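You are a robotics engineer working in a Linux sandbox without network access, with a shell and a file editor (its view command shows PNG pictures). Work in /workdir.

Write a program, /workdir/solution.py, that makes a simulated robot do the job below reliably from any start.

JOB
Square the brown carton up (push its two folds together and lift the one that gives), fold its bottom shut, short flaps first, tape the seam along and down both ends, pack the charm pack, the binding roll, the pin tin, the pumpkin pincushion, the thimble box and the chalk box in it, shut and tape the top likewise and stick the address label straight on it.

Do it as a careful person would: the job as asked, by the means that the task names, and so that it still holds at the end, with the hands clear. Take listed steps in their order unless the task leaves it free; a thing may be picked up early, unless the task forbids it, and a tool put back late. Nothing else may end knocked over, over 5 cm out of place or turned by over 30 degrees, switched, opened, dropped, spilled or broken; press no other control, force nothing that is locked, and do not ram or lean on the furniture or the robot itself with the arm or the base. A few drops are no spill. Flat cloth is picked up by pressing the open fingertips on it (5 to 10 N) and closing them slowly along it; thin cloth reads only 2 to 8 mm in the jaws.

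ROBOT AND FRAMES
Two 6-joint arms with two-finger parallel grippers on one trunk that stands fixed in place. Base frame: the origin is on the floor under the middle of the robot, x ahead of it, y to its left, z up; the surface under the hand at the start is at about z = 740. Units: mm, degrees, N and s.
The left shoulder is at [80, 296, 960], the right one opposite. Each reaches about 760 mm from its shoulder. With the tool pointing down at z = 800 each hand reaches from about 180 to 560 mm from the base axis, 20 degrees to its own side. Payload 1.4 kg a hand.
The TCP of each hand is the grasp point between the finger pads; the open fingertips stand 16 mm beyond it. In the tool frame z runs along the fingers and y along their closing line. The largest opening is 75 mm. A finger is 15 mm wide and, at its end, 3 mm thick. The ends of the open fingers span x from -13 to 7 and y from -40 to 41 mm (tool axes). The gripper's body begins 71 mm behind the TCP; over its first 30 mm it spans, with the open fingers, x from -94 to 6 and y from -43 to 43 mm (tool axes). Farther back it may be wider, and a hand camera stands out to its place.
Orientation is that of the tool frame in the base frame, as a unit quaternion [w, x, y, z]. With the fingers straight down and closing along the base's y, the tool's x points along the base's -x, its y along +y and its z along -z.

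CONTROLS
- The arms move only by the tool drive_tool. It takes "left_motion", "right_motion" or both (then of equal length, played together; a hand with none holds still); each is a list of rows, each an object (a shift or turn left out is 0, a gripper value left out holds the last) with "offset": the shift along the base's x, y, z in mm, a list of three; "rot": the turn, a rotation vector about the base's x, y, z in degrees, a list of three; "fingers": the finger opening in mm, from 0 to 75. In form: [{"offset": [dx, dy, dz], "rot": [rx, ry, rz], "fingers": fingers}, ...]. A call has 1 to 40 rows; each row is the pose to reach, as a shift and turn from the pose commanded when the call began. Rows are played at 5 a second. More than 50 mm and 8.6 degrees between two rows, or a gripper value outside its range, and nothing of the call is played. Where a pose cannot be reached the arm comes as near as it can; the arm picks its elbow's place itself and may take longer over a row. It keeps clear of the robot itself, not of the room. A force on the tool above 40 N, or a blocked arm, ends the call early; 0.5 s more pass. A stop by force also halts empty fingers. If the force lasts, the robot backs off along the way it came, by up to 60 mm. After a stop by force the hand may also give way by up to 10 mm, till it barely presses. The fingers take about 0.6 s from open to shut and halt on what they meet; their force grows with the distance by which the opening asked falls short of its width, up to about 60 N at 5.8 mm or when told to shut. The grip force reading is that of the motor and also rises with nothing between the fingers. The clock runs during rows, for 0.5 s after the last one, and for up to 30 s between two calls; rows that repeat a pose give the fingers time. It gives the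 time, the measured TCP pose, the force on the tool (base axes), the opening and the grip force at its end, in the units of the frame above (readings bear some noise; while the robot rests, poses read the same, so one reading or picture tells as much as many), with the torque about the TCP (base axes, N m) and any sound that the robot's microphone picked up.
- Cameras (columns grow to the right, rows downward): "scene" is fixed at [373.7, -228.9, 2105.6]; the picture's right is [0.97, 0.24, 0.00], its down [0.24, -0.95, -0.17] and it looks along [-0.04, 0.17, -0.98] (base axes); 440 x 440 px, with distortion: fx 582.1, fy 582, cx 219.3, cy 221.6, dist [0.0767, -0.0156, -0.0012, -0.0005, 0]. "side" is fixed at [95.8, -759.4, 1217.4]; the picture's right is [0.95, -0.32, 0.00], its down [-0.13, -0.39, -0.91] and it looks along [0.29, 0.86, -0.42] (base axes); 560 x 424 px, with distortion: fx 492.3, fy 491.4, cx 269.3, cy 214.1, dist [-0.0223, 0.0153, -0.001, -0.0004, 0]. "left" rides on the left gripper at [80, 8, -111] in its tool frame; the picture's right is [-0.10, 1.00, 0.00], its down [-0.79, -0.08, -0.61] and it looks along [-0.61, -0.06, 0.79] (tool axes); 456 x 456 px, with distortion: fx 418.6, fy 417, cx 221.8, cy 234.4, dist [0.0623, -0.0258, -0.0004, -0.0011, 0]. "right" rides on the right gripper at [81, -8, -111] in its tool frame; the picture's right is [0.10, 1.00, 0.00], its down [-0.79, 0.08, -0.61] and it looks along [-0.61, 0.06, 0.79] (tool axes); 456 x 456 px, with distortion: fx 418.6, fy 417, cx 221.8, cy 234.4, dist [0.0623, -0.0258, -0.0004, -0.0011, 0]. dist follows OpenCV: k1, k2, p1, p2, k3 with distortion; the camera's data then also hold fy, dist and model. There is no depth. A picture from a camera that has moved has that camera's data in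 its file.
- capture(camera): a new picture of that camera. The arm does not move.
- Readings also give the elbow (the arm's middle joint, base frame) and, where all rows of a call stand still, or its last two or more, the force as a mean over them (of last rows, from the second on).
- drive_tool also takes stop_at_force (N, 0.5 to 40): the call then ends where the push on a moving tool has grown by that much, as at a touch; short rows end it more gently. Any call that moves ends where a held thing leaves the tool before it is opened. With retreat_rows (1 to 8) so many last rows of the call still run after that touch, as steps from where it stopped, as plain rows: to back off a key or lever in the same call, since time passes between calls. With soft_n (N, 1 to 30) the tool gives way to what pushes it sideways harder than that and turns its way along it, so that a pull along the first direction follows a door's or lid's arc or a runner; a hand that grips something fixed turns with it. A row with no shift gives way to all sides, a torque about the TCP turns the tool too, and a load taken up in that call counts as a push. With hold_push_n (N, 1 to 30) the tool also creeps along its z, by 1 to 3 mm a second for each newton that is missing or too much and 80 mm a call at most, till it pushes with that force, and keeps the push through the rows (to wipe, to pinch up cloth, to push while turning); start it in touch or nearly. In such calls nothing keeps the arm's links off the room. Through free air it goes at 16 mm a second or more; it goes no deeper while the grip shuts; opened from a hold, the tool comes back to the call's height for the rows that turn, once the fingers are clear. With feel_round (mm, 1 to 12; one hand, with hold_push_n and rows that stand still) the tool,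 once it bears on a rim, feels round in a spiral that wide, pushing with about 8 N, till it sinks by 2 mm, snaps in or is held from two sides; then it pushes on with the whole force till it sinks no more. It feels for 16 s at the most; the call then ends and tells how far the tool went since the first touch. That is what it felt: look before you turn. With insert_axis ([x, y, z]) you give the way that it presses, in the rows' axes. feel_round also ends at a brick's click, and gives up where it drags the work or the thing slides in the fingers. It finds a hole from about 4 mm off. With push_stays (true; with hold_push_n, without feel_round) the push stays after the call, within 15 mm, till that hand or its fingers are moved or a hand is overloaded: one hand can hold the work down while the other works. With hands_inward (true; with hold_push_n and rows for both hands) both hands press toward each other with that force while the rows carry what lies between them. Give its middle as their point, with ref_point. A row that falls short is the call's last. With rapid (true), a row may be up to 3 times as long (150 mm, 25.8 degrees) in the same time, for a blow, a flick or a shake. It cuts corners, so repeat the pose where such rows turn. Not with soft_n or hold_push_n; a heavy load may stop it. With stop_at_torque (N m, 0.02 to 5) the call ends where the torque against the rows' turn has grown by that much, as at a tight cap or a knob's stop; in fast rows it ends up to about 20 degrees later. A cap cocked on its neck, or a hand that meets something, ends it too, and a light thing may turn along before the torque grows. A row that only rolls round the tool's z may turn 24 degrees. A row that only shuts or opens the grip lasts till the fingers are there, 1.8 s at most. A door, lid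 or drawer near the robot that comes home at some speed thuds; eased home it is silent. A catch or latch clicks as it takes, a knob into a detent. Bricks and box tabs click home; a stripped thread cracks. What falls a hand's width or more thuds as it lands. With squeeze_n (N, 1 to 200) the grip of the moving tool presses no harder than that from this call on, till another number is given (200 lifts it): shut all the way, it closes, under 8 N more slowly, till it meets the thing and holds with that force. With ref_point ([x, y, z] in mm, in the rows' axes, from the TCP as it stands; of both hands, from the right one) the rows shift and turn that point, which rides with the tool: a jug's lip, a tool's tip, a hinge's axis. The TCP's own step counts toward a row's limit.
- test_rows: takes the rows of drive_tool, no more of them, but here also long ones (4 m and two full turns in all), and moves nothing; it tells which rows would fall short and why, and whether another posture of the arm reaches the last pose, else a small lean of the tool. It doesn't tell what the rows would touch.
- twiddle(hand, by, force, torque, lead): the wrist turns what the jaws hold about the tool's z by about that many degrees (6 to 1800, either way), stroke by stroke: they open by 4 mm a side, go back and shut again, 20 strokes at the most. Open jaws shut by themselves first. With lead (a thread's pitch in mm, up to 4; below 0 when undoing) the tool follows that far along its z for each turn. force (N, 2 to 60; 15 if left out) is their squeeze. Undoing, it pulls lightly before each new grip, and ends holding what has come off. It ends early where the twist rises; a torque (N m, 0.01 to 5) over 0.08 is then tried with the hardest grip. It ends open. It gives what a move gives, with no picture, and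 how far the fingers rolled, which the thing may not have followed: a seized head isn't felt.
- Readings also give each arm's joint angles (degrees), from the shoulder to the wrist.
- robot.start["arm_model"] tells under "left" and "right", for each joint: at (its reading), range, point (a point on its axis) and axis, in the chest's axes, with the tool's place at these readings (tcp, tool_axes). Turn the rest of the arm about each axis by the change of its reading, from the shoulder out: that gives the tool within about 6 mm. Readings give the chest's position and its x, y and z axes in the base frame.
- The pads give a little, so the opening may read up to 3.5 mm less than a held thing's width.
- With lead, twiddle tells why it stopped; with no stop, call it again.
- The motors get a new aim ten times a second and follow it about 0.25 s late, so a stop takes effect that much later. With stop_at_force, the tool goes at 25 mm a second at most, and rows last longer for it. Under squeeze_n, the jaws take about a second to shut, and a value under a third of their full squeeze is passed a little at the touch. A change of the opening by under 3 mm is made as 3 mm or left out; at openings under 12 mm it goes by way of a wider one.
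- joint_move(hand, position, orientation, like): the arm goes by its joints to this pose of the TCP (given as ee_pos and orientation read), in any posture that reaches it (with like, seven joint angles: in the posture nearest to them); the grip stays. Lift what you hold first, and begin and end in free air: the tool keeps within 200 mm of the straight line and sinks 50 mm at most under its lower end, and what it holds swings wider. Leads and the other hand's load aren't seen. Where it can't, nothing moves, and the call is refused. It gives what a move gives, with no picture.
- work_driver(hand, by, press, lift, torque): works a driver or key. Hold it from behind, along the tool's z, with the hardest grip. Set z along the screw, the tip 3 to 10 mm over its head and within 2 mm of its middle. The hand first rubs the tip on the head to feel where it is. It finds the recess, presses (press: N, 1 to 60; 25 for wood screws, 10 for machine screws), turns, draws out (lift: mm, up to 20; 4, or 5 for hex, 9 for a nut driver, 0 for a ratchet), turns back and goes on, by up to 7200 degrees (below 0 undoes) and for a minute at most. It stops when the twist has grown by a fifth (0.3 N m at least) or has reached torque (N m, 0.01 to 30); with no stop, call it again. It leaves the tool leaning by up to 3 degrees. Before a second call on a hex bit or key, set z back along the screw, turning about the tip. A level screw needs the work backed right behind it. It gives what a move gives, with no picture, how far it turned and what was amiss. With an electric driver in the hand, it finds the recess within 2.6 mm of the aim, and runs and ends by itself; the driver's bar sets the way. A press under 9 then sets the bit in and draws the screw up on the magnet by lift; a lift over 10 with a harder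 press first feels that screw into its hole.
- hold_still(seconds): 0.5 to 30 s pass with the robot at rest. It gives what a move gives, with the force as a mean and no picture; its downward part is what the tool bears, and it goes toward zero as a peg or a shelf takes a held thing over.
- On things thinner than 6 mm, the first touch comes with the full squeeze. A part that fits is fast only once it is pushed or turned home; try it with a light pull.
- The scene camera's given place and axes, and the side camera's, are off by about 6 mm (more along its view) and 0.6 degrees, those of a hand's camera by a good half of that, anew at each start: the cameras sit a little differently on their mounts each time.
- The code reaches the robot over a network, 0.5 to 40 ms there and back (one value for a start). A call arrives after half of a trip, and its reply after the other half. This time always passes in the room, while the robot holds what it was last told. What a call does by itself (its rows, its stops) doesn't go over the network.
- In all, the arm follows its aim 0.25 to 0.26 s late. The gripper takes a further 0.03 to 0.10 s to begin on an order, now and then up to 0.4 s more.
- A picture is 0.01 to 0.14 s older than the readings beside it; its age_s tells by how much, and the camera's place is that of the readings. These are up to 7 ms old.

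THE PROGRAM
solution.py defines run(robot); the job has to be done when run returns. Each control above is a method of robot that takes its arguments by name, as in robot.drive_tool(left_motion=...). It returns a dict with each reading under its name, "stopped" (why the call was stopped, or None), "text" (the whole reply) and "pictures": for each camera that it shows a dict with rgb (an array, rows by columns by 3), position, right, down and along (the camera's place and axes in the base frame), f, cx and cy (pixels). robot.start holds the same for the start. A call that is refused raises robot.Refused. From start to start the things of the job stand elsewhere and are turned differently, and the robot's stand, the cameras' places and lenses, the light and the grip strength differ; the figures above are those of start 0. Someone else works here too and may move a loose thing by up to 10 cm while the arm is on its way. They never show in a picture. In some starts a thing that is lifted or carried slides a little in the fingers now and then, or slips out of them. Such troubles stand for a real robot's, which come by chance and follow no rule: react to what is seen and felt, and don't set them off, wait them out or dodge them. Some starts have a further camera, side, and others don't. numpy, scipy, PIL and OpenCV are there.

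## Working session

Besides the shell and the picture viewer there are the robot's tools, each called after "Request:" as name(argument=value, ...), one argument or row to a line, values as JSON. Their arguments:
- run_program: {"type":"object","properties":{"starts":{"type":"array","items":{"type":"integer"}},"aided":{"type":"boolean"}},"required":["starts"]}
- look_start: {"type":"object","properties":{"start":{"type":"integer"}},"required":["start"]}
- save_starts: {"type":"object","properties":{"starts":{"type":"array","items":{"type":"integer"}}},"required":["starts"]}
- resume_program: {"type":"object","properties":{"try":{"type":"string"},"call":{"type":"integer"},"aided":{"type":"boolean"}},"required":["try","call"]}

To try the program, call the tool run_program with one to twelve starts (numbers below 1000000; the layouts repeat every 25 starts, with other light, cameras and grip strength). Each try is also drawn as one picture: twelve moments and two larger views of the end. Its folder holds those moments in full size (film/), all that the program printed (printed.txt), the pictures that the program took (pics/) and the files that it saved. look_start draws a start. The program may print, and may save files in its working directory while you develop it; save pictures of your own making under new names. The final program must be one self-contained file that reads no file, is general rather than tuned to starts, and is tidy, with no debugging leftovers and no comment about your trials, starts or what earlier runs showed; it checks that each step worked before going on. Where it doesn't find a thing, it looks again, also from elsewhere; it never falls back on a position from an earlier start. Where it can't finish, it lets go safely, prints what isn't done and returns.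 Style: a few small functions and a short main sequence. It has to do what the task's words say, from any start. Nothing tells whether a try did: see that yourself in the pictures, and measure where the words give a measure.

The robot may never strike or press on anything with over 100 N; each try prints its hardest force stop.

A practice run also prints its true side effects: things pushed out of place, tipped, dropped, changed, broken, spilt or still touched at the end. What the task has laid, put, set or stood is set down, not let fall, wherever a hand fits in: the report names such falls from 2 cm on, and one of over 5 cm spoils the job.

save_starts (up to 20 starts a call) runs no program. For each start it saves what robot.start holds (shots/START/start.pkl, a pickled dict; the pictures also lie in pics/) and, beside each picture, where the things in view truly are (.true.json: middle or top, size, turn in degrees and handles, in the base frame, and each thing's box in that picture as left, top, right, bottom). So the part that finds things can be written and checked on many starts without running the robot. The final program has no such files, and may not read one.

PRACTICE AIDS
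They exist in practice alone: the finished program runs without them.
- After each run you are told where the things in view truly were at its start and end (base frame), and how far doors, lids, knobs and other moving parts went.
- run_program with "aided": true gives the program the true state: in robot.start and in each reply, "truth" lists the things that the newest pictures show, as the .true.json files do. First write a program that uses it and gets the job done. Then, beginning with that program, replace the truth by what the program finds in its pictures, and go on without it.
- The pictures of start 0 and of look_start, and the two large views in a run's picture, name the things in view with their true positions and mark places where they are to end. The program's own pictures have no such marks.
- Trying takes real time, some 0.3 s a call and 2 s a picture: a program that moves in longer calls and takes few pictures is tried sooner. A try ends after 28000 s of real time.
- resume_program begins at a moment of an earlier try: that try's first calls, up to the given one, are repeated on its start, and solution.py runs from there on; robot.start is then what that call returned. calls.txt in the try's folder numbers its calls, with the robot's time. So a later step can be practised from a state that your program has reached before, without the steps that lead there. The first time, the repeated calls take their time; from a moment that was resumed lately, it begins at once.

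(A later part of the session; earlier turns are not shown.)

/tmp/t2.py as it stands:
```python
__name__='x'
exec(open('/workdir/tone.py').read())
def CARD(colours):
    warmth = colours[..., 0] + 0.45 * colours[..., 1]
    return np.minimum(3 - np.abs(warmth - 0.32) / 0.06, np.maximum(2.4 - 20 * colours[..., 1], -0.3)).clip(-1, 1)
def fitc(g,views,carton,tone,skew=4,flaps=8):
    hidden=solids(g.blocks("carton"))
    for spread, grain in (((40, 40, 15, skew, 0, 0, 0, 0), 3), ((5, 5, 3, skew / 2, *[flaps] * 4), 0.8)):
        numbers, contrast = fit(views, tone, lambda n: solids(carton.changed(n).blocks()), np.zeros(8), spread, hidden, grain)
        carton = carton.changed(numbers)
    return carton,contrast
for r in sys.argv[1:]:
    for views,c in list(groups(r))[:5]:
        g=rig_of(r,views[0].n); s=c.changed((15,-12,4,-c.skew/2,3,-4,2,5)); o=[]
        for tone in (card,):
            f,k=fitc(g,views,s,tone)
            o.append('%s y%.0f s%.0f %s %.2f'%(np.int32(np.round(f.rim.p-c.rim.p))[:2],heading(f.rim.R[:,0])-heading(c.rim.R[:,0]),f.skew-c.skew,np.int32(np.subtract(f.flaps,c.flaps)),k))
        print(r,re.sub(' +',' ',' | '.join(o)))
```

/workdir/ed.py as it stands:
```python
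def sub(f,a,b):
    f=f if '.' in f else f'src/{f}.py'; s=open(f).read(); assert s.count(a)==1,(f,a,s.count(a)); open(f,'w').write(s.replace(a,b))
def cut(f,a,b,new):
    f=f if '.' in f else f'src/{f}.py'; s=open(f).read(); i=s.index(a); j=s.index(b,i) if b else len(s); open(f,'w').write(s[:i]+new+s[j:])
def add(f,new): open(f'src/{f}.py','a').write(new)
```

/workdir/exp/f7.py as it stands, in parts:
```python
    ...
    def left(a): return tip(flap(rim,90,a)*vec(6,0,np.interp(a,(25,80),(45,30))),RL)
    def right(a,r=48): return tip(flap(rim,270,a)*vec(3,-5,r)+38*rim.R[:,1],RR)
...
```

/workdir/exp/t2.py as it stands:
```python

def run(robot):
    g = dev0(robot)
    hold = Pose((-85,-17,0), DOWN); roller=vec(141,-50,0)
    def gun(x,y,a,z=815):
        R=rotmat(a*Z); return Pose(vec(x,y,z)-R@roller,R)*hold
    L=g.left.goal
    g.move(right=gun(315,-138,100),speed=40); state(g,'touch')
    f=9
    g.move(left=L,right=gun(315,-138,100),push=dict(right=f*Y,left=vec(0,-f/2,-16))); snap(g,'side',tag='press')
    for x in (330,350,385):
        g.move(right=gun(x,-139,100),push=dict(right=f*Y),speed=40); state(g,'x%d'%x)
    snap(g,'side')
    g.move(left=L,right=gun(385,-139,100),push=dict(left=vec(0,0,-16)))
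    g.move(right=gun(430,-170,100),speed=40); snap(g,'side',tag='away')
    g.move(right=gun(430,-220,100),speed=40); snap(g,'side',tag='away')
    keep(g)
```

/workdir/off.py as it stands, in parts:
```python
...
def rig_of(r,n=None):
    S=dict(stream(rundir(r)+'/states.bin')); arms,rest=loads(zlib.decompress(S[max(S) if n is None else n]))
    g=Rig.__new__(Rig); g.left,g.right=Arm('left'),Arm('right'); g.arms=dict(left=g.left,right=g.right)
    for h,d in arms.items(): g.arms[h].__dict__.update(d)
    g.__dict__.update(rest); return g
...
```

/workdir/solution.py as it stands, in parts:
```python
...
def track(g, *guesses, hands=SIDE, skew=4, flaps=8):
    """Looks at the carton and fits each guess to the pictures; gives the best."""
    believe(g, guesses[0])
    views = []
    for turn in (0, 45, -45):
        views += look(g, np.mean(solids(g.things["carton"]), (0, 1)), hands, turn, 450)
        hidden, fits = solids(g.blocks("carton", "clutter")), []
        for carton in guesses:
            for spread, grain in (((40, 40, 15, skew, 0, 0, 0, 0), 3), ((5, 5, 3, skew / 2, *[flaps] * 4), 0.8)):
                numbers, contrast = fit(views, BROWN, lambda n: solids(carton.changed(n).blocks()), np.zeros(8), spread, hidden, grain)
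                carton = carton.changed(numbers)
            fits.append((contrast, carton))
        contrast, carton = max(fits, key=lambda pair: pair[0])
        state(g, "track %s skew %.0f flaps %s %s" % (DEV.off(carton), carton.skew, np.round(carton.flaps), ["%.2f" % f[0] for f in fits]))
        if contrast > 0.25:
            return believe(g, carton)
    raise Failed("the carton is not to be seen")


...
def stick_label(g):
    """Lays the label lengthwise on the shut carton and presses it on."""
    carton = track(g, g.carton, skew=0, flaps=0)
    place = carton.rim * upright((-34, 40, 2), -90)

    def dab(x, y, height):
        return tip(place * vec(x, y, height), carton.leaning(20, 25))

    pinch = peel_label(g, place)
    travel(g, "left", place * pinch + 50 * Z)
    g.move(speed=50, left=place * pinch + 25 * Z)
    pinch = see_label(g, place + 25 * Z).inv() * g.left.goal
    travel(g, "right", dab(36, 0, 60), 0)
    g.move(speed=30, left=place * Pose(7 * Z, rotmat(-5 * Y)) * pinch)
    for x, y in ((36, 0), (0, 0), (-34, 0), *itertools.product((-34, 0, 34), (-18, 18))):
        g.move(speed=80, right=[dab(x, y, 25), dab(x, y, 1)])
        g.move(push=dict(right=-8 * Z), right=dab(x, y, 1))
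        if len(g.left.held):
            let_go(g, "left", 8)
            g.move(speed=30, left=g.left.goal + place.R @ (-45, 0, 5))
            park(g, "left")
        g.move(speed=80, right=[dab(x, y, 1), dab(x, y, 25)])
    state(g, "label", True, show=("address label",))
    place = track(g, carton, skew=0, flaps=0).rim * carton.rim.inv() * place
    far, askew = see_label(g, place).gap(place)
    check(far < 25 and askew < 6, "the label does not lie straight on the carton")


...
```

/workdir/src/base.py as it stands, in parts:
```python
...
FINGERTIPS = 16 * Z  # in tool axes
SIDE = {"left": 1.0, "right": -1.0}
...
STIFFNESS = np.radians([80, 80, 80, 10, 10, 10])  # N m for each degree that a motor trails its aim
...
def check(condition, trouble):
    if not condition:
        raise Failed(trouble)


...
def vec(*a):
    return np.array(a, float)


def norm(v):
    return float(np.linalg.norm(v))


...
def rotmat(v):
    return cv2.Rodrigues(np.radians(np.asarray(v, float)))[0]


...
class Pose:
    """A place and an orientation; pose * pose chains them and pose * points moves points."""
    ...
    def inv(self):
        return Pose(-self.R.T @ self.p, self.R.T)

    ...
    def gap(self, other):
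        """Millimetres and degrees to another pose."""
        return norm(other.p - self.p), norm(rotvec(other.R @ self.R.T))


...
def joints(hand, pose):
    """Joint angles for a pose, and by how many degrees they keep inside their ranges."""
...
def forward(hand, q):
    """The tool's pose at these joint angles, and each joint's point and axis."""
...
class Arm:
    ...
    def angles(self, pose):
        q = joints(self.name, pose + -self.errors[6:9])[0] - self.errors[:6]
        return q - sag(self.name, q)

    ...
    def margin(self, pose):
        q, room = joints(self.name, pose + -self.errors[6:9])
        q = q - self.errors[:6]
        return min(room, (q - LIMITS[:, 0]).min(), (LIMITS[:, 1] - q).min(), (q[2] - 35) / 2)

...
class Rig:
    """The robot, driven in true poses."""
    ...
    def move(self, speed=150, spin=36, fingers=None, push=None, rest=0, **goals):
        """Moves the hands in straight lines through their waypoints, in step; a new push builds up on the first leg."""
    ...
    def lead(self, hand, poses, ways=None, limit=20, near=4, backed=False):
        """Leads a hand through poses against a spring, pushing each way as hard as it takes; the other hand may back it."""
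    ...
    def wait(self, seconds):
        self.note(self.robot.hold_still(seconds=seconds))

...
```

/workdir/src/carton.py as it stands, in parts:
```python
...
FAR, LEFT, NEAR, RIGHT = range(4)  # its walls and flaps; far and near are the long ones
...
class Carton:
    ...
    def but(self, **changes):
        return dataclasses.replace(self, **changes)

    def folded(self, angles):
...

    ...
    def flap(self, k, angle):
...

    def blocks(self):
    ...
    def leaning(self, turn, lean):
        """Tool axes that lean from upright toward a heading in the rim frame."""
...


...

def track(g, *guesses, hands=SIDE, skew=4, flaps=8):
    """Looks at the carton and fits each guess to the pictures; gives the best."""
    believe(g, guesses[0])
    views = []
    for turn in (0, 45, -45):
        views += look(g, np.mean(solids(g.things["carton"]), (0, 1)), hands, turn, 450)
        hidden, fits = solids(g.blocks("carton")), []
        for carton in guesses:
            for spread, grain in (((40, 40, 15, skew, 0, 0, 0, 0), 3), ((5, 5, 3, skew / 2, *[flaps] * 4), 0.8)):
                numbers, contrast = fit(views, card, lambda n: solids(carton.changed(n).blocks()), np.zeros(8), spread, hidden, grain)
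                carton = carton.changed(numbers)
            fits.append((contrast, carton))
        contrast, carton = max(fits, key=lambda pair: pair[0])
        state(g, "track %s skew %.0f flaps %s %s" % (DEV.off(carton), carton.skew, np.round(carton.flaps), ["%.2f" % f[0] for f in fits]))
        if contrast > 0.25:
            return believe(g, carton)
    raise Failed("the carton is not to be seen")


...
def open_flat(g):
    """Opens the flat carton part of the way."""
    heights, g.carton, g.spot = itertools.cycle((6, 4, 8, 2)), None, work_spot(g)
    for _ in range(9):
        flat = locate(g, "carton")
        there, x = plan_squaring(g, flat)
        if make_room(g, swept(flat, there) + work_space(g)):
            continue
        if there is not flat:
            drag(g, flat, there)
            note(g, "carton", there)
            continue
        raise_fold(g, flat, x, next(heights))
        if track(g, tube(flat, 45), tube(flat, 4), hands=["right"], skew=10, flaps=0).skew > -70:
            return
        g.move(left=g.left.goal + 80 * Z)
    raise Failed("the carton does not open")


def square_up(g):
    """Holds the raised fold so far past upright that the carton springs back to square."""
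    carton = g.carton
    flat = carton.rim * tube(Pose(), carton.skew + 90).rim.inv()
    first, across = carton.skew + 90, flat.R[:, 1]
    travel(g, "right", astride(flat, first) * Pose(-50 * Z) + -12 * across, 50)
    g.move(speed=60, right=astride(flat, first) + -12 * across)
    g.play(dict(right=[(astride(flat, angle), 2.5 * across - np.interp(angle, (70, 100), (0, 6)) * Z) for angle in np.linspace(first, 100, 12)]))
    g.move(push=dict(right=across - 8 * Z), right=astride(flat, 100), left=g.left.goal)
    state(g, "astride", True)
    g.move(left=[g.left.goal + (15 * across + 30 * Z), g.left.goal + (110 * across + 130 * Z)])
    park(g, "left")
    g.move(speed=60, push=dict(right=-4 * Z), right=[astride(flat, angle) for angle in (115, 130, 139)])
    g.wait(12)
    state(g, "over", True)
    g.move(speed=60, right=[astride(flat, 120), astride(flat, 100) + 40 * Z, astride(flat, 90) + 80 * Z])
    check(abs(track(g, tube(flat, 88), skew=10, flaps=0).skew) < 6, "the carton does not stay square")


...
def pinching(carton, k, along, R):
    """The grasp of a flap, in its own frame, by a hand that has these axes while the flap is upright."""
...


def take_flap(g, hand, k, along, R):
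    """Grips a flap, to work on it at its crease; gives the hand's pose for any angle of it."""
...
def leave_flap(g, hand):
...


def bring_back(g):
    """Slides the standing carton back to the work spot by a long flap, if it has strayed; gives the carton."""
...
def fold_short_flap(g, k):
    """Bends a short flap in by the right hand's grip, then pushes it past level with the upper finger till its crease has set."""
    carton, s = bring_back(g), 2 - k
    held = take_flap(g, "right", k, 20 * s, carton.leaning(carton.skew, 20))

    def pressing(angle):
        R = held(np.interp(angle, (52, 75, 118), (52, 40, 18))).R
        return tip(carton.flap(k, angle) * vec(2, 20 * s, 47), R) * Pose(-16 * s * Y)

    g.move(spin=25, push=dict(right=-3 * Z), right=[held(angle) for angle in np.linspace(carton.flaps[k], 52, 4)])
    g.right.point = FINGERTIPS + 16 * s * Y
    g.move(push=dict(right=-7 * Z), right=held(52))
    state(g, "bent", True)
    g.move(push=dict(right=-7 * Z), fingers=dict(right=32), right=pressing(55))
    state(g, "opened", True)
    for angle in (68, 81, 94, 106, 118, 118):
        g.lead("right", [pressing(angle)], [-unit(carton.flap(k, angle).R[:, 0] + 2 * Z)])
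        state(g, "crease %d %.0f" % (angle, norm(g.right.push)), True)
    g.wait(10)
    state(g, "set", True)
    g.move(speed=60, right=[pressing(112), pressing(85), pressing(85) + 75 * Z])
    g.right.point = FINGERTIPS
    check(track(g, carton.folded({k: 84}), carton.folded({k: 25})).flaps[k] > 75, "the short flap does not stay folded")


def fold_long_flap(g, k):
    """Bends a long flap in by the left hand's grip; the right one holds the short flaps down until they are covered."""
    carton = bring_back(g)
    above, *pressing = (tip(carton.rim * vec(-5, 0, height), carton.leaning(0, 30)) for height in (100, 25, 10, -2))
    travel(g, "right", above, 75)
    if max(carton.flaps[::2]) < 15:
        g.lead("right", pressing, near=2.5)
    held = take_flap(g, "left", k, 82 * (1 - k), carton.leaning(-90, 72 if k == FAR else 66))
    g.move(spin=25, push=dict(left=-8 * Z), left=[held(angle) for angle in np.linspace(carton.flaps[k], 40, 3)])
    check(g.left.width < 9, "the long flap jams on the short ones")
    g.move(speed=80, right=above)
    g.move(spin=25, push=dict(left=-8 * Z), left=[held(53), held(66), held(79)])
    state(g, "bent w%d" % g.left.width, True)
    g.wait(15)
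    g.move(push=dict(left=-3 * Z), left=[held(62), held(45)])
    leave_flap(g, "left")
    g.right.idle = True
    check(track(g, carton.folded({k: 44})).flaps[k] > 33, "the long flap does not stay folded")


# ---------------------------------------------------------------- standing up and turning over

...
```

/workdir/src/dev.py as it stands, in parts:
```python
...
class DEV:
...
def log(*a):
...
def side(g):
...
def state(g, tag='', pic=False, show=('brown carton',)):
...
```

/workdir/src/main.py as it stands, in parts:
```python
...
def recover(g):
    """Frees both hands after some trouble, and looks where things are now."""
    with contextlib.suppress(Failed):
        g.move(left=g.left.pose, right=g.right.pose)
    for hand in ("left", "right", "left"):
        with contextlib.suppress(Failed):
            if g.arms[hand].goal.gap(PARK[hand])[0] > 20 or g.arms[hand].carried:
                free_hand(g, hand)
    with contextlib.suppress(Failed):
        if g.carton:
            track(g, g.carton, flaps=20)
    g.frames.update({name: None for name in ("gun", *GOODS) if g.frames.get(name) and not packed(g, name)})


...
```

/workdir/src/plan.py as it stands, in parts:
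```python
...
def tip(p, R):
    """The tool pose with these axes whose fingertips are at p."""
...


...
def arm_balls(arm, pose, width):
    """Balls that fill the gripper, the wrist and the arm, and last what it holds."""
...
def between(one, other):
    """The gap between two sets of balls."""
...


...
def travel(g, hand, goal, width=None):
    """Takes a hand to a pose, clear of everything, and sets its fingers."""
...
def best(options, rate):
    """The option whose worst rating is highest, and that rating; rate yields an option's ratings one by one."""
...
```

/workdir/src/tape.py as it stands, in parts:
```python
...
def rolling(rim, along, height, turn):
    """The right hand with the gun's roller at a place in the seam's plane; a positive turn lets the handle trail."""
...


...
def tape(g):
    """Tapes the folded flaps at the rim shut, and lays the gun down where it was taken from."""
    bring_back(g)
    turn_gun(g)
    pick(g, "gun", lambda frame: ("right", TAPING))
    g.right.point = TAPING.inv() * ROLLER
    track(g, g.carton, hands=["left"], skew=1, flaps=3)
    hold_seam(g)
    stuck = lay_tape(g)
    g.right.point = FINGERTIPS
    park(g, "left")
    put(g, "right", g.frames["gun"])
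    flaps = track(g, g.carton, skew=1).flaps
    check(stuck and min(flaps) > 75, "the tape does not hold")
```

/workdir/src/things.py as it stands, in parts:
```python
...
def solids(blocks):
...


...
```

View /workdir/v/a.png

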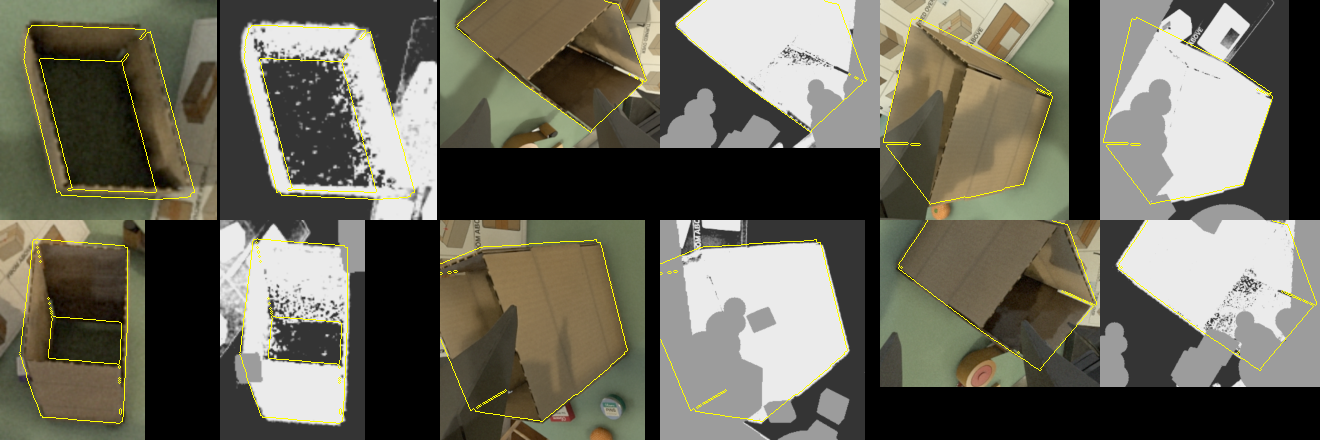

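```bash
cd /workdir; python3 - <<'E'
from ed import *
sub('carton','solids(g.blocks("carton", "clutter")), []','solids(g.blocks("carton")), []')
sub('/tmp/t2.py','g.blocks("carton", "clutter")','g.blocks("carton")')
E
cat > /tmp/s2.py <<'E'
exec(open('/workdir/off.py').read())
g=rig_of('079_3',253); c0=g.carton.but(skew=0,flaps=(0,90,0,90))
for turn in (90,-90):
  for lean in (-33,):
    for k,far,x in ((FAR,0,-20),(NEAR,43,-5)):
      c=c0.folded({FAR:far}); o=[]
      for h in (100,30,-6):
        p=tip(c.rim*vec(x,-54*np.sign(turn),h),c.leaning(turn,lean))
        o.append('%d/%d'%(gap(g.right,p,20,c.blocks()[0:2]+c.blocks()[6:8]),g.right.margin(p)))
      gr=pinching(c,k,82*(1-k),c.leaning(-90,72 if k==FAR else 66))
      for a in (0,20,30,40):
        d=c.folded({k:a})
        o.append('a%d:%d,%d'%(a,gap(g.right,p,20,d.blocks()[3*k+1:3*k+2]),between(arm_balls(g.right,p,20),arm_balls(g.left,d.flap(k,a)*gr,3))))
      print(turn,k,*o,np.round(joints('right',p)[0]))
E
(python3 /tmp/t2.py 079_0 079_10 > /tmp/a1 &  python3 /tmp/s2.py; wait); cat /tmp/a1
```

```text
90 0 37/13 6/24 6/24 a0:19,-8 a20:22,-6 a30:11,-6 a40:2,-5 [ 27.  24. 101.  53. 123. -94.]
90 2 46/11 -9/24 -13/24 a0:21,4 a20:-1,-14 a30:-12,-14 a40:-12,-14 [ 27.  27.  96.  54. 123. -94.]
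-90 0 37/-12 5/3 3/10 a0:3,64 a20:0,37 a30:5,36 a40:2,35 [ 3. 39. 78. 79. 61. 59.]
-90 2 46/-14 -9/1 -13/9 a0:20,40 a20:-1,20 a30:-12,20 a40:-12,27 [ 4. 42. 73. 81. 61. 60.]
079_0 [-3 4] y-0 s1 [1 1 0 0] 0.56
079_0 [-3 4] y1 s-1 [ 1 0 -1 7] 0.50
079_0 [-4 3] y0 s-0 [0 0 0 2] 0.48
079_0 [-5 5] y0 s1 [-1 0 0 1] 0.54
079_0 [-7 4] y-0 s1 [0 6 1 0] 0.52
079_10 [-4 2] y0 s0 [1 0 0 1] 0.62
079_10 [-2 2] y0 s-1 [14 0 0 1] 0.55
079_10 [-3 0] y-1 s1 [1 0 1 2] 0.58
079_10 [-4 1] y0 s-1 [0 0 1 2] 0.56
079_10 [-3 1] y-0 s-1 [0 0 1 3] 0.56
```

```bash
cd /workdir; cat > /tmp/s2.py <<'E'
exec(open('/workdir/off.py').read())
g=rig_of('079_3',253); c=g.carton.but(skew=0,flaps=(0,90,0,90))
K=vec(-52,0,-13)
for side_,pitch in ((10,31),(15,30),(20,29),(25,28)):
    for x in (-18,-12,-6,0):
      o=[]; k=FAR
      R=c.rim.R@rotmat(-side_*Y)@c.rim.R.T@c.leaning(-90,-pitch)
      for h in (85,30,-5):
        p=Pose(c.rim*vec(x,0,h),R)*Pose(-K)
        o.append('%d/%d'%(gap(g.right,p,0,c.blocks()[0:2]+c.blocks()[6:8]),g.right.margin(p)))
      gr=pinching(c,k,82,c.leaning(-90,72))
      for a in (0,20,30,40):
        d=c.folded({k:a})
        o.append('a%d:%d,%d'%(a,gap(g.right,p,0,d.blocks()[3*k+1:3*k+2]),between(arm_balls(g.right,p,0),arm_balls(g.left,d.flap(k,a)*gr,3))))
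      print(side_,x,*o)
E
python3 /tmp/s2.py
```

```text
10 -18 30/3 0/15 -3/23 a0:26,74 a20:19,43 a30:19,34 a40:9,34
10 -12 33/3 6/15 2/22 a0:22,70 a20:17,39 a30:13,31 a40:3,31
10 -6 36/3 12/15 8/22 a0:19,65 a20:16,35 a30:7,29 a40:-1,29
10 0 40/2 18/14 14/22 a0:17,61 a20:13,31 a30:1,27 a40:-6,27
15 -18 27/10 -2/22 -9/29 a0:37,84 a20:27,48 a30:24,37 a40:12,36
15 -12 30/10 2/22 -3/29 a0:33,79 a20:25,45 a30:18,34 a40:7,34
15 -6 33/9 7/21 2/29 a0:30,74 a20:23,41 a30:13,31 a40:1,31
15 0 36/9 13/21 8/28 a0:26,69 a20:18,37 a30:7,28 a40:-3,28
20 -18 24/16 -8/28 -14/35 a0:49,90 a20:37,54 a30:28,43 a40:16,36
20 -12 26/16 -3/28 -8/34 a0:44,85 a20:34,50 a30:22,38 a40:11,33
20 -6 29/16 2/28 -2/33 a0:40,79 a20:29,46 a30:16,34 a40:5,31
20 0 33/16 8/28 3/33 a0:37,74 a20:23,42 a30:11,30 a40:0,29
25 -18 21/23 -13/35 -13/37 a0:60,92 a20:43,60 a30:31,47 a40:19,39
25 -12 23/23 -7/34 -12/37 a0:55,86 a20:37,56 a30:26,43 a40:14,35
25 -6 26/23 -1/34 -6/36 a0:49,81 a20:32,51 a30:21,40 a40:9,31
25 0 29/23 3/33 0/35 a0:43,76 a20:26,47 a30:15,35 a40:4,28
```

```bash
cd /workdir; python3 - <<'E'
from ed import *
cut('carton','def fold_long_flap(','# ---------------------------------------------------------------- standing','''def bridge(g):
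    """Holds both short flaps down under the backs of the right fingers; gives the pose from which the hand came."""
    carton, keel = g.carton, vec(-52, 0, -13)
    R = rotmat(-15 * carton.rim.R[:, 1]) @ carton.leaning(-90, -30)
    above, *pressing = (Pose(carton.rim * vec(-4, 0, height), R) * Pose(-keel) for height in (80, 25, 10, -4))
    travel(g, "right", above, 0)
    g.right.point = keel
    g.lead("right", pressing, limit=14, near=3)
    state(g, "bridge %.0f" % norm(g.right.push), True)
    return above


def fold_long_flap(g, k):
    """Bends a long flap in by the left hand's grip, over the short ones, and holds it till its crease has set."""
    carton = bring_back(g)
    above = bridge(g) if max(carton.flaps[::2]) < 25 else None
    held = take_flap(g, "left", k, 82 * (1 - k), carton.leaning(-90, 72 if k == FAR else 66))
    g.move(spin=25, push=dict(left=-8 * Z), left=[held(angle) for angle in np.linspace(carton.flaps[k], 38, 3)])
    state(g, "half", True)
    check(g.left.width < 9, "the long flap jams on the short ones")
    if above:
        g.move(speed=80, right=above)
        g.right.point, g.right.idle = FINGERTIPS, True
    g.move(spin=25, push=dict(left=-8 * Z), left=[held(53), held(66), held(79)])
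    state(g, "bent w%d" % g.left.width, True)
    g.wait(15)
    g.move(push=dict(left=-3 * Z), left=[held(62), held(45)])
    leave_flap(g, "left")
    check(track(g, carton.folded({k: 43}), bent=[k]).flaps[k] > 30, "the long flap does not stay folded")


''')
sub('carton','def track(g, *guesses, hands=SIDE, skew=4, flaps=8):\n    """Looks at the carton and fits each guess to the pictures; gives the best."""','def track(g, *guesses, hands=SIDE, skew=4, bent=()):\n    """Looks at the carton and fits each guess to the pictures, with the flaps that may be bent; gives the best."""')
sub('carton','*[flaps] * 4)','*10 * np.isin(range(4), bent))')
sub('carton','hands=["right"], skew=10, flaps=0)','hands=["right"], skew=10)')
sub('carton','skew=10, flaps=0)','skew=10)')
sub('carton','check(track(g, carton.folded({k: 84}), carton.folded({k: 25})).flaps[k] > 75,','check(track(g, carton.folded({k: 78}), carton.folded({k: 25}), bent=[k]).flaps[k] > 60,')
sub('carton','(68, 81, 94, 106, 118, 118)','(70, 85, 100, 114, 126, 126)')
sub('carton','(52, 75, 118), (52, 40, 18)','(52, 75, 126), (52, 40, 14)')
sub('carton','g.wait(10)\n    state(g, "set"','g.wait(12)\n    state(g, "set"')
sub('tape','skew=1, flaps=3)','skew=1)')
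sub('tape','flaps = track(g, g.carton, skew=1).flaps','flaps = track(g, g.carton, g.carton.folded({FAR: 50, NEAR: 50}), skew=1, bent=[FAR, NEAR]).flaps')
sub('goods','track(g, g.carton, skew=0, flaps=0)','track(g, g.carton, skew=0)')
sub('goods','skew=0, flaps=0)','skew=0)')
sub('main','track(g, g.carton, flaps=20)','track(g, g.carton, bent=range(4))')
E
exp/go 'globals().update(ARMS=True); steps(g,5,9,tries=False)' @079_3:253
```

```text
runs/079_start3
```

Request:
resume_program(
  try="079_start3",
  call=253,
  aided=true,
)

```text
start 3: the program ran to its end; ended at 898 s after 185 calls; force stops 0; side effects: order carton back bottom is still touched; order carton front bottom is still touched; order gun is still touched; picture: runs/081_start3/film.png
truly, at the start (base frame, mm): brown carton middle [498.0, -175.0, 742.0], turned -90.0 degrees; charm pack middle [384.0, 23.0, 752.0], turned -13.0 degrees; brown carton inside top [453.0, -175.0, 813.0], turned -90.0 degrees; binding roll middle [478.0, 148.0, 759.0], turned -145.0 degrees; pin tin middle [574.0, -16.0, 750.0], turned -160.0 degrees; pumpkin pincushion middle [458.0, -25.0, 756.0], turned -83.0 degrees; thimble box middle [363.0, 166.0, 756.0], turned 77.0 degrees; chalk box middle [592.0, 70.0, 750.0], turned 57.0 degrees; address label middle [681.0, 55.0, 815.0], turned -90.0 degrees; brown carton front bottom flap middle [412.0, -175.0, 742.0], turned to 0.0 degrees (shut 90.0, open 0.0); brown carton left bottom flap middle [416.0, -145.0, 748.0], turned to 0.0 degrees (shut 90.0, open 0.0); brown carton back bottom flap middle [412.0, -315.0, 751.0], turned to 0.0 degrees (shut 90.0, open 0.0); brown carton right bottom flap middle [415.0, -345.0, 744.0], turned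 to -0.0 degrees (shut 90.0, open 0.0); brown carton left wall middle [498.0, -145.0, 748.0], turned to 2.0 degrees (shut 90.0, open 0.0); brown carton back wall middle [498.0, -315.0, 751.0], turned to 178.0 degrees (shut 90.0, open 0.0); brown carton right wall middle [498.0, -345.0, 744.0], turned to 2.0 degrees (shut 90.0, open 0.0)
truly, at the end (base frame, mm): brown carton middle [390.0, -231.0, 861.0], turned -57.0 degrees; charm pack middle [384.0, 23.0, 752.0], turned -13.0 degrees; brown carton inside top [450.0, -192.0, 906.0], turned -57.0 degrees; binding roll middle [478.0, 148.0, 759.0], turned -145.0 degrees; pin tin middle [324.0, -37.0, 750.0], turned -159.0 degrees; pumpkin pincushion middle [399.0, 114.0, 756.0], turned -47.0 degrees; thimble box middle [363.0, 166.0, 756.0], turned 77.0 degrees; chalk box middle [592.0, 70.0, 750.0], turned 57.0 degrees; address label middle [681.0, 55.0, 815.0], turned -90.0 degrees; brown carton left bottom flap middle [415.0, -137.0, 908.0], turned to 90.0 degrees (shut 90.0, open 0.0); brown carton back bottom flap middle [481.0, -173.0, 912.0], turned to 90.3 degrees (shut 90.0, open 0.0); brown carton front bottom flap middle [420.0, -212.0, 912.0], turned to 90.3 degrees (shut 90.0, open 0.0); red tape gun middle [528.0, -339.0, 1032.0], turned -129.0 degrees; brown carton right bottom flap middle [487.0, -248.0, 908.0], turned to 90.0 degrees (shut 90.0, open 0.0); brown carton left wall middle [395.0, -107.0, 861.0], turned to 89.9 degrees (shut 90.0, open 0.0); brown carton back wall middle [511.0, -153.0, 861.0], turned to 90.1 degrees (shut 90.0, open 0.0)
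truly, parts that move: brown carton front bottom flap turns from 90 (shut) to 0 (open) degrees: 0 at the start, -1.6 to 90.3 on the way, 90.3 at the end; brown carton left bottom flap turns from 90 (shut) to 0 (open) degrees: 0 at the start, -1 to 140.3 on the way, 90 at the end; brown carton back bottom flap turns from 90 (shut) to 0 (open) degrees: 0 at the start, 0 to 90.3 on the way, 90.3 at the end; brown carton right bottom flap turns from 90 (shut) to 0 (open) degrees: -0 at the start, -0 to 133.6 on the way, 90 at the end; brown carton left wall turns from 90 (shut) to 0 (open) degrees: 2 at the start, 2 to 89.9 on the way, 89.9 at the end; brown carton back wall turns from 90 (shut) to 0 (open) degrees: 178 at the start, 90.1 to 178 on the way, 90.1 at the end; brown carton right wall turns from 90 (shut) to 0 (open) degrees: 2 at the start, 2 to 89.9 on the way, 89.9 at the end; brown carton front top flap turns from 90 (shut) to 0 (open) degrees: 1.4 at the start, 0.6 to 3.7 on the way, 0.8 at the end
```

```bash
cd /workdir; ./lg
```

```text
== runs/081_start3/
#260 bent r [390 -140 950] e[1 0 1] F[-3 0 7] w3 carton[390 -233 861] y-59 t90 BW=91 LB=50 LW=88
#262 opened r [391 -148 934] e[-3 2 -3] F[0 3 6] w32 BW=93 LB=51 LW=86
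#265 crease 70 9 r [393 -152 928] e[-4 3 2] F[-2 2 8] w33 carton[390 -234 861] y-59 t90 FB=-1 LB=63
#267 crease 85 9 r [393 -157 911] e[-6 1 -3] F[2 2 6] w32 carton[388 -235 861] y-60 t90 BW=92 FT=3 LB=93 LW=87
#270 crease 100 11 r [391 -154 906] e[-7 4 4] F[0 -1 12] w34 carton[387 -235 862] y-60 t90 LB=100
#275 crease 114 0 r [393 -157 890] e[-4 -1 -1] F[-2 0 1] w32 carton[379 -207 861] y-66 t90 LB=110 RW=87
#277 crease 126 0 r [394 -153 885] e[0 -2 3] F[1 0 2] w32 carton[379 -206 861] y-67 t90 LB=115
#279 crease 126 0 r [394 -153 885] e[0 -2 3] F[0 -1 1] w32 
#281 set r [394 -153 885] e[0 -2 3] F[1 0 1] w32 
#290 track [439 -181 861] yaw 22 err [-6.2 -2 0 ] -0.8 skew -2 flaps [-0 71 3 8] ['0.46', '0.46'] r [279 -274 1028] e[1 0 2] F[1 2 0] w75 carton[378 -204 861] y-67 t90 LB=74
bring back 12.3 8.7 left 2 -82.0 40.1
#307 track [442 -193 861] yaw 30 err [-4.6 -1.6 0 ] 0.4 skew -3 flaps [-0 71 3 8] ['0.48'] r [278 -272 1028] e[1 0 1] F[0 0 1] w75 carton[383 -225 861] y-60 t90
#314 bent r [465 -264 949] e[2 2 0] F[-1 0 7] w3 carton[385 -224 861] y-60 t90 RB=51
#316 opened r [457 -261 932] e[-1 -4 -5] F[0 -2 5] w32 carton[384 -224 861] y-60 t90 BW=91 RB=54 RW=88
#320 crease 70 3 r [452 -255 923] e[-4 -4 -3] F[2 1 3] w32 carton[383 -223 861] y-60 t90 BW=90 RB=71 RW=89
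#323 crease 85 5 r [451 -253 916] e[-3 -4 2] F[1 1 4] w32 carton[383 -222 861] y-60 t90 RB=83
#325 crease 100 5 r [451 -254 906] e[-3 -6 4] F[-2 -1 6] w33 carton[384 -222 861] y-60 t90 RB=98
#330 crease 114 0 r [453 -252 890] e[-3 -1 -1] F[-1 0 -1] w32 carton[400 -236 861] y-56 t90 BW=92 LB=73 RB=111 RW=87
#333 crease 126 2 r [459 -256 883] e[1 -1 1] F[0 0 2] w32 carton[404 -241 861] y-54 t90 BW=93 LB=72 RB=117
#335 crease 126 2 r [459 -256 883] e[1 -1 1] F[-1 0 2] w32 
#337 set r [459 -256 883] e[1 -1 1] F[-1 1 3] w32 
#346 track [454 -198 861] yaw 33 err [-6 -0.5 0 ] 0.0 skew -2 flaps [-0 71 3 80] ['0.52', '0.51'] r [275 -273 1026] e[0 -1 2] F[0 0 0] w75 carton[399 -234 861] y-57 t90 BW=92 LB=71 RB=69
#353 bridge 3 r [450 -200 909] e[-1 0 1] F[1 0 4] w0 carton[398 -234 861] y-57 t90 FB=-1 LB=95 RB=81
#359 half l [470 -95 914] e[-2 -3 2] F[1 0 9] w3 | r [450 -201 907] e[-1 -1 -1] F[-1 1 2] w0 carton[398 -239 862] y-58 t90 BB=37 BW=90 LB=98 LW=89 RB=85
#362 bent w2 l [472 -93 912] e[1 -1 0] F[0 0 6] w3 | r [419 -151 991] e[0 0 -2] F[0 0 -1] w0 carton[399 -238 862] y-57 t90 BB=79 LB=88 RB=89
#374 track [453 -200 861] yaw 33 err [-6.8 0.3 0 ] -0.3 skew -1 flaps [47 71 3 80] ['0.46'] l [341 -3 1050] e[0 0 -3] F[0 0 -1] w75 | r [283 -276 1025] e[0 -2 1] F[0 0 0] w75 carton[399 -238 861] y-57 t90 BB=45 LB=85 RB=
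#381 half l [350 -169 916] e[2 0 4] F[-2 1 9] w3 carton[398 -239 862] y-57 t90 FB=35
#383 bent w2 l [350 -169 914] e[2 0 2] F[0 1 8] w3 carton[397 -239 862] y-58 t90 FB=78 LB=88 RB=88
#396 track [453 -199 861] yaw 33 err [-5.8 1 0 ] 0.0 skew -0 flaps [47 71 45 80] ['0.53'] r [283 -276 1023] e[0 -1 1] F[1 0 1] w75 carton[398 -239 861] y-57 t90 FB=45 LB=86 RB=86
gun [510.1 -514.8 40.1] 0.57 0.36
#404 took gun r [483 -562 758] e[-1 -3 3] F[1 0 1] w22 
#409 track [453 -200 861] yaw 33 err [-5.8 -0.9 0 ] -0.2 skew 1 flaps [47 71 45 80] ['0.50'] l [346 -2 1055] e[0 1 0] F[-1 1 0] w74 | r [647 -468 836] e[3 0 -3] F[0 0 -4] w22 
#412 seam 1 l [439 -181 955] e[0 -2 3] F[1 -1 2] w74 | r [647 -468 836] e[3 -1 -3] F[1 0 -5] w22 
#417 seam 6 l [439 -183 942] e[0 -4 4] F[0 0 5] w59 | r [647 -469 836] e[3 -1 -3] F[1 0 -4] w22 
#421 seam 8 l [439 -179 927] e[-1 0 2] F[1 -2 8] w36 | r [647 -469 837] e[3 -1 -2] F[0 1 -4] w22 
#423 seam 8 l [437 -180 921] e[-2 -1 4] F[1 -2 8] w29 | r [647 -469 837] e[3 -1 -2] F[1 0 -5] w22 
#427 seam held l [437 -179 919] e[-2 0 2] F[-1 1 17] w29 | r [647 -469 837] e[3 -2 -2] F[0 -1 -4] w22 carton[397 -241 861] y-57 t90 BB=90 FB=90 LB=90 RB=90
roll (-117, -46, 42) [-2 -118 -48] [1 -4 -4]
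 #432 drive_tool None ['heard: rip, rip']
roll (-114, -10, 42) [-5 -104 -12] [-1 -5 -6]
#433 wall l [442 -186 921] e[3 -7 4] F[0 0 16] w29 | r [505 -290 900] e[-10 6 -2] F[2 -5 -6] w22 carton[390 -231 861] y-57 t90
roll (-88, 16, 5) [1 -92 18] [1 -1 -2]
 #437 drive_tool None ['heard: rip']
roll (-50, 13, 5) [-20 -102 -22] [1 -7 -3]
FAILED the roller has left its way
END 438
```

```bash
cd /workdir; ./st 081_3 428 437; python3 - <<'E'
exec(open('/workdir/off.py').read())
g=rig_of('081_3',436); r=g.carton.rim
for st in ((-114,-30,42),(-88,13,5),(10,13,-10),(55,14,-58),(115,-30,-58)):
    p=rolling(r,*st); q=g.right.angles(p); tool,P,A=forward('right',q)
    J=np.cross(A,tool*g.right.point-P)@r.R
    print(st,np.round(q),'C',np.round(J.T*np.radians(1/STIFFNESS)/1000@J,1).tolist())
E
./crop '*side' 130 0 400 330 1.1 3 0; ls runs/081_start3/pics/*side.png | wc -l; ./crop '*side' 130 0 400 330 1.1 3 20
```

```text
428 [-2 27 7] e[-2 2 2] P[0 0 -17] F[0 1 17] w28 | [-2 -151 -23] e[-2 -1 -3] P[0 0 0] F[-1 5 -6] w21
429 [-2 27 7] e[-2 2 2] P[0 0 -17] F[0 0 18] w28 | [-2 -118 -48] e[-2 -1 -2] P[0 0 0] F[1 -4 -4] w21
430 [-1 18 9] e[-1 -7 4] P[0 -3 -17] F[1 -1 16] w28 | [-2 -118 -48] e[-2 -1 -2] P[0 0 0] F[1 -1 -6] w21
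431 [-1 18 9] e[-1 -7 4] P[0 -3 -17] F[-1 0 16] w28 | [-2 -118 -48] e[-2 -1 -2] P[0 0 0] F[1 -3 -3] w21
432 [-2 18 9] e[-2 -7 4] P[0 -3 -17] F[0 0 16] w28 | [-5 -104 -12] e[-5 10 -2] P[0 7 0] F[-1 -5 -6] w21
433 [-2 18 9] e[-2 -7 4] P[0 -3 -17] F[0 0 16] w28 | [-5 -104 -12] e[-5 10 -2] P[0 7 0] F[-1 -5 -6] w21
434 [-1 18 9] e[-1 -7 4] P[0 -3 -17] F[1 1 17] w28 | [1 -92 18] e[1 -4 2] P[0 0 0] F[1 -1 -2] w21
435 [-2 26 7] e[-2 1 2] P[0 0 -17] F[0 0 18] w28 | [1 -92 18] e[1 -4 2] P[0 0 0] F[0 -1 -3] w21
436 [-2 26 7] e[-2 1 2] P[0 0 -17] F[1 0 18] w28 | [1 -92 18] e[1 -4 2] P[0 0 0] F[0 -2 -4] w21
437 [-2 26 7] e[-2 1 2] P[0 0 -17] F[0 -1 17] w28 | [-20 -102 -22] e[-20 -52 -35] P[0 0 -7] F[1 -7 -3] w21
(-114, -30, 42) [-31.  38.  85. -16.  20.  24.] C [[3.7, -3.3, -0.7], [-3.3, 11.7, 3.6], [-0.7, 3.6, 5.8]]
(-88, 13, 5) [-19.   0. 107.  -6.  39.  -6.] C [[3.9, -3.0, 3.4], [-3.0, 16.2, -2.6], [3.4, -2.6, 6.3]]
(10, 13, -10) [  8. -24. 127.  -7.  67. -13.] C [[6.6, -1.7, 7.2], [-1.7, 12.9, -3.5], [7.2, -3.5, 10.7]]
(55, 14, -58) [ 65. -14. 144. -38. 131. -52.] C [[6.6, 5.8, 2.2], [5.8, 8.8, -1.2], [2.2, -1.2, 6.4]]
(115, -30, -58) [ 75.   1. 142. -50. 141. -50.] C [[6.1, 5.9, 1.3], [5.9, 9.8, -1.4], [1.3, -1.4, 5.0]]
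26
```

View /workdir/v/a.png

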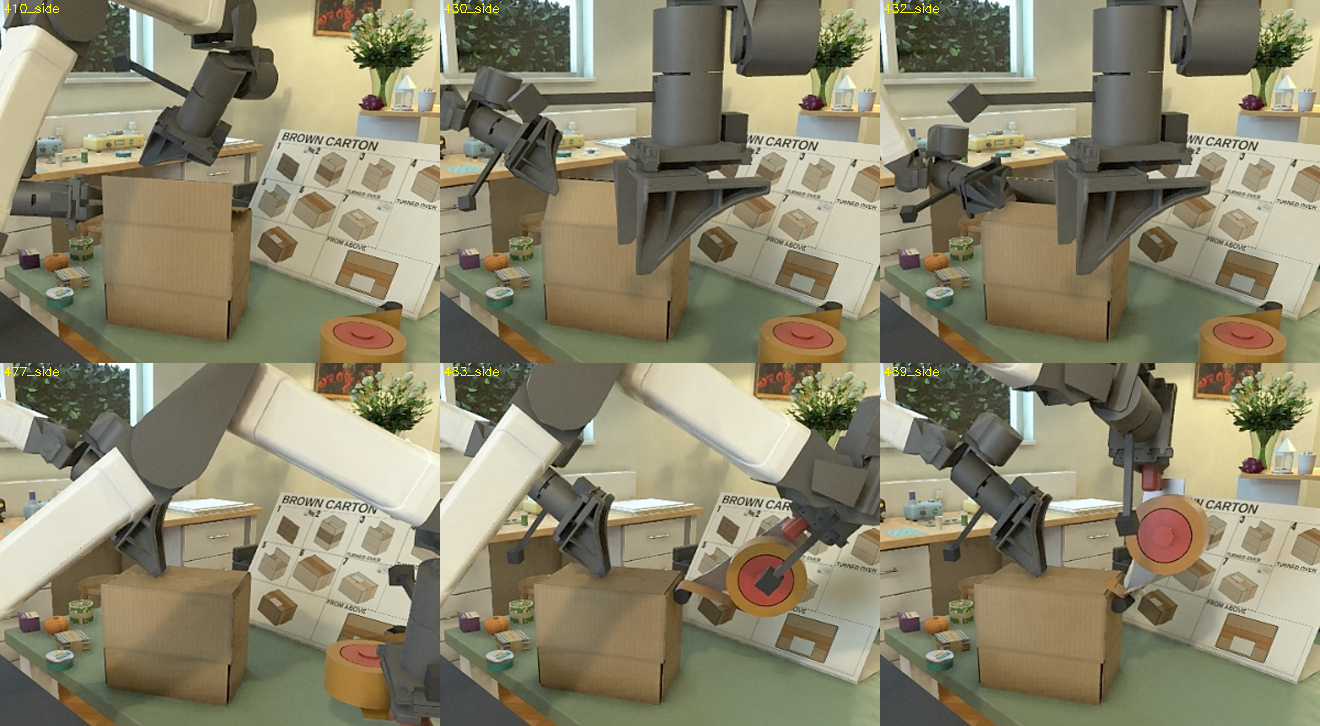

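```bash
cd /workdir; python3 - <<'E'
from ed import *
sub('carton','carton.leaning(-90, -30)','carton.leaning(-90, -35)')
E
cat > exp/x1.py <<'E'

def run(robot):
    g = Rig(robot); rim = g.carton.rim
    def rep(tag):
        side(g); t = DEV.T['brown carton']
        log(tag, np.round(rim.inv() * (g.left.pose * FINGERTIPS)), np.round(g.left.force @ rim.R), 'carton', rim.inv() * vec(*t['centre']), t['yaw'], t['tilt'])
    try:
        rep('start')
        for lean in (50, 35, 20):
            pose = tip(rim * vec(0, 25, 5), g.carton.leaning(-88, lean))
            g.move(push=dict(left=-14 * Z), left=pose); rep('lean %d' % lean)
            for ahead, down in ((0, 17), (-3, 17), (0, 17), (3, 17), (6, 17), (0, 17), (-6, 17), (0, 17)):
                g.move(push=dict(left=rim.R @ (0, ahead, -down)), left=pose); rep('%d %d' % (ahead, down))
    except Failed as e: log('FAILED', e)
E
./mk exp/x1.py @081_3:427
```

```text
runs/081_start3
```

Request:
resume_program(
  try="081_start3",
  call=427,
  aided=true,
)

```text
start 3: the program ran to its end; ended at 907 s after 55 calls; force stops 0; side effects: order carton back bottom is still touched; order carton front bottom is still touched; order gun is still touched; picture: runs/082_start3/film.png
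truly, at the start (base frame, mm): brown carton middle [498.0, -175.0, 742.0], turned -90.0 degrees; charm pack middle [384.0, 23.0, 752.0], turned -13.0 degrees; brown carton inside top [453.0, -175.0, 813.0], turned -90.0 degrees; binding roll middle [478.0, 148.0, 759.0], turned -145.0 degrees; pin tin middle [574.0, -16.0, 750.0], turned -160.0 degrees; pumpkin pincushion middle [458.0, -25.0, 756.0], turned -83.0 degrees; thimble box middle [363.0, 166.0, 756.0], turned 77.0 degrees; chalk box middle [592.0, 70.0, 750.0], turned 57.0 degrees; address label middle [681.0, 55.0, 815.0], turned -90.0 degrees; brown carton front bottom flap middle [412.0, -175.0, 742.0], turned to 0.0 degrees (shut 90.0, open 0.0); brown carton left bottom flap middle [416.0, -145.0, 748.0], turned to 0.0 degrees (shut 90.0, open 0.0); brown carton back bottom flap middle [412.0, -315.0, 751.0], turned to 0.0 degrees (shut 90.0, open 0.0); brown carton right bottom flap middle [415.0, -345.0, 744.0], turned to -0.0 degrees (shut 90.0, open 0.0); brown carton left wall middle [498.0, -145.0, 748.0], turned to 2.0 degrees (shut 90.0, open 0.0); brown carton back wall middle [498.0, -315.0, 751.0], turned to 178.0 degrees (shut 90.0, open 0.0); brown carton right wall middle [498.0, -345.0, 744.0], turned to 2.0 degrees (shut 90.0, open 0.0)
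truly, at the end (base frame, mm): brown carton middle [376.0, -213.0, 861.0], turned -57.0 degrees; charm pack middle [384.0, 23.0, 752.0], turned -13.0 degrees; brown carton inside top [436.0, -174.0, 906.0], turned -57.0 degrees; binding roll middle [478.0, 148.0, 759.0], turned -145.0 degrees; pin tin middle [324.0, -37.0, 750.0], turned -159.0 degrees; pumpkin pincushion middle [399.0, 114.0, 756.0], turned -47.0 degrees; thimble box middle [363.0, 166.0, 756.0], turned 77.0 degrees; chalk box middle [592.0, 70.0, 750.0], turned 57.0 degrees; address label middle [681.0, 55.0, 815.0], turned -90.0 degrees; brown carton left bottom flap middle [400.0, -119.0, 908.0], turned to 90.0 degrees (shut 90.0, open 0.0); brown carton back bottom flap middle [466.0, -154.0, 912.0], turned to 90.1 degrees (shut 90.0, open 0.0); brown carton front bottom flap middle [405.0, -193.0, 912.0], turned to 90.4 degrees (shut 90.0, open 0.0); red tape gun middle [511.0, -523.0, 834.0], turned 40.0 degrees; brown carton left wall middle [380.0, -89.0, 861.0], turned to 89.7 degrees (shut 90.0, open 0.0); brown carton right bottom flap middle [472.0, -229.0, 908.0], turned to 90.0 degrees (shut 90.0, open 0.0); brown carton back wall middle [496.0, -135.0, 861.0], turned to 90.3 degrees (shut 90.0, open 0.0)
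truly, parts that move: brown carton front bottom flap turns from 90 (shut) to 0 (open) degrees: 0 at the start, -1.6 to 90.4 on the way, 90.4 at the end; brown carton left bottom flap turns from 90 (shut) to 0 (open) degrees: 0 at the start, -1 to 140.3 on the way, 90 at the end; brown carton back bottom flap turns from 90 (shut) to 0 (open) degrees: 0 at the start, 0 to 90.3 on the way, 90.1 at the end; brown carton right bottom flap turns from 90 (shut) to 0 (open) degrees: -0 at the start, -0 to 133.6 on the way, 90 at the end; brown carton left wall turns from 90 (shut) to 0 (open) degrees: 2 at the start, 2 to 89.9 on the way, 89.7 at the end; brown carton back wall turns from 90 (shut) to 0 (open) degrees: 178 at the start, 90.1 to 178 on the way, 90.3 at the end; brown carton right wall turns from 90 (shut) to 0 (open) degrees: 2 at the start, 2 to 89.9 on the way, 89.9 at the end; brown carton front top flap turns from 90 (shut) to 0 (open) degrees: 1.4 at the start, 0.6 to 3.7 on the way, 0.8 at the end
```

```bash
cd /workdir; ./lg
```

```text
== runs/082_start3/
start [-2 26 7] [-0 1 17] carton [-69 -4.1 -51 ] -57.0 90
lean 50 [-2 25 8] [-0 1 14] carton [-69 -4.1 -51 ] -57.0 90
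0 17 [-2 27 7] [-1 -0 18] carton [-69 -4.1 -51 ] -57.0 90
-3 17 [-2 18 9] [-0 1 16] carton [-69 -4.1 -51 ] -57.0 90
0 17 [-2 25 7] [-0 -0 17] carton [-69 -4.1 -51 ] -57.0 90
3 17 [-2 32 7] [-0 -1 18] carton [-69 -4.1 -51 ] -57.0 90
6 17 [-1 41 7] [1 -1 22] carton [-69 -4.1 -51 ] -57.0 90
0 17 [0 27 7] [0 1 18] carton [-69 -4.1 -51 ] -57.0 90
-6 17 [-1 13 8] [1 2 13] carton [-69 -4.1 -51 ] -57.0 90
0 17 [-1 25 7] [0 -1 17] carton [-69 -4.1 -51 ] -57.0 90
lean 35 [1 21 7] [0 2 12] carton [-69 -4.1 -51 ] -57.0 90
0 17 [1 20 8] [0 2 16] carton [-69 -4.1 -51 ] -57.0 90
-3 17 [0 19 8] [1 0 17] carton [-69 -4.1 -51 ] -57.0 90
0 17 [-0 20 8] [0 3 16] carton [-69 -4.1 -51 ] -57.0 90
3 17 [1 20 6] [-1 -4 16] carton [-68.4 -3.2 -51 ] -57.0 90
6 17 [0 27 7] [0 -3 16] carton [-69.1 3.1 -51 ] -57.0 90
0 17 [1 27 8] [-0 -0 17] carton [-69.1 3.1 -51 ] -57.0 90
-6 17 [0 26 8] [-0 4 17] carton [-69.1 3.1 -51 ] -57.0 90
0 17 [0 27 7] [-0 0 18] carton [-69.1 3.1 -51 ] -57.0 90
lean 20 [-0 31 9] [1 -1 13] carton [-70.3 12.3 -51 ] -57.0 90
0 17 [-0 33 8] [1 -2 16] carton [-70.3 12.3 -51 ] -57.0 90
-3 17 [-1 31 9] [1 2 16] carton [-70.3 12.3 -51 ] -57.0 90
0 17 [-0 33 8] [0 -2 16] carton [-70.3 12.3 -51 ] -57.0 90
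3 17 [-1 44 12] [0 -1 18] carton [-71.1 25.8 -51 ] -57.0 90
6 17 [-2 51 8] [-1 -1 19] carton [-71.5 30.8 -51 ] -57.0 90
0 17 [-2 52 7] [1 1 18] carton [-71.5 30.8 -51 ] -57.0 90
-6 17 [-3 49 10] [-0 5 19] carton [-71.5 30.8 -51 ] -57.0 90
0 17 [-3 50 8] [-0 1 18] carton [-71.5 30.8 -51 ] -57.0 90
```

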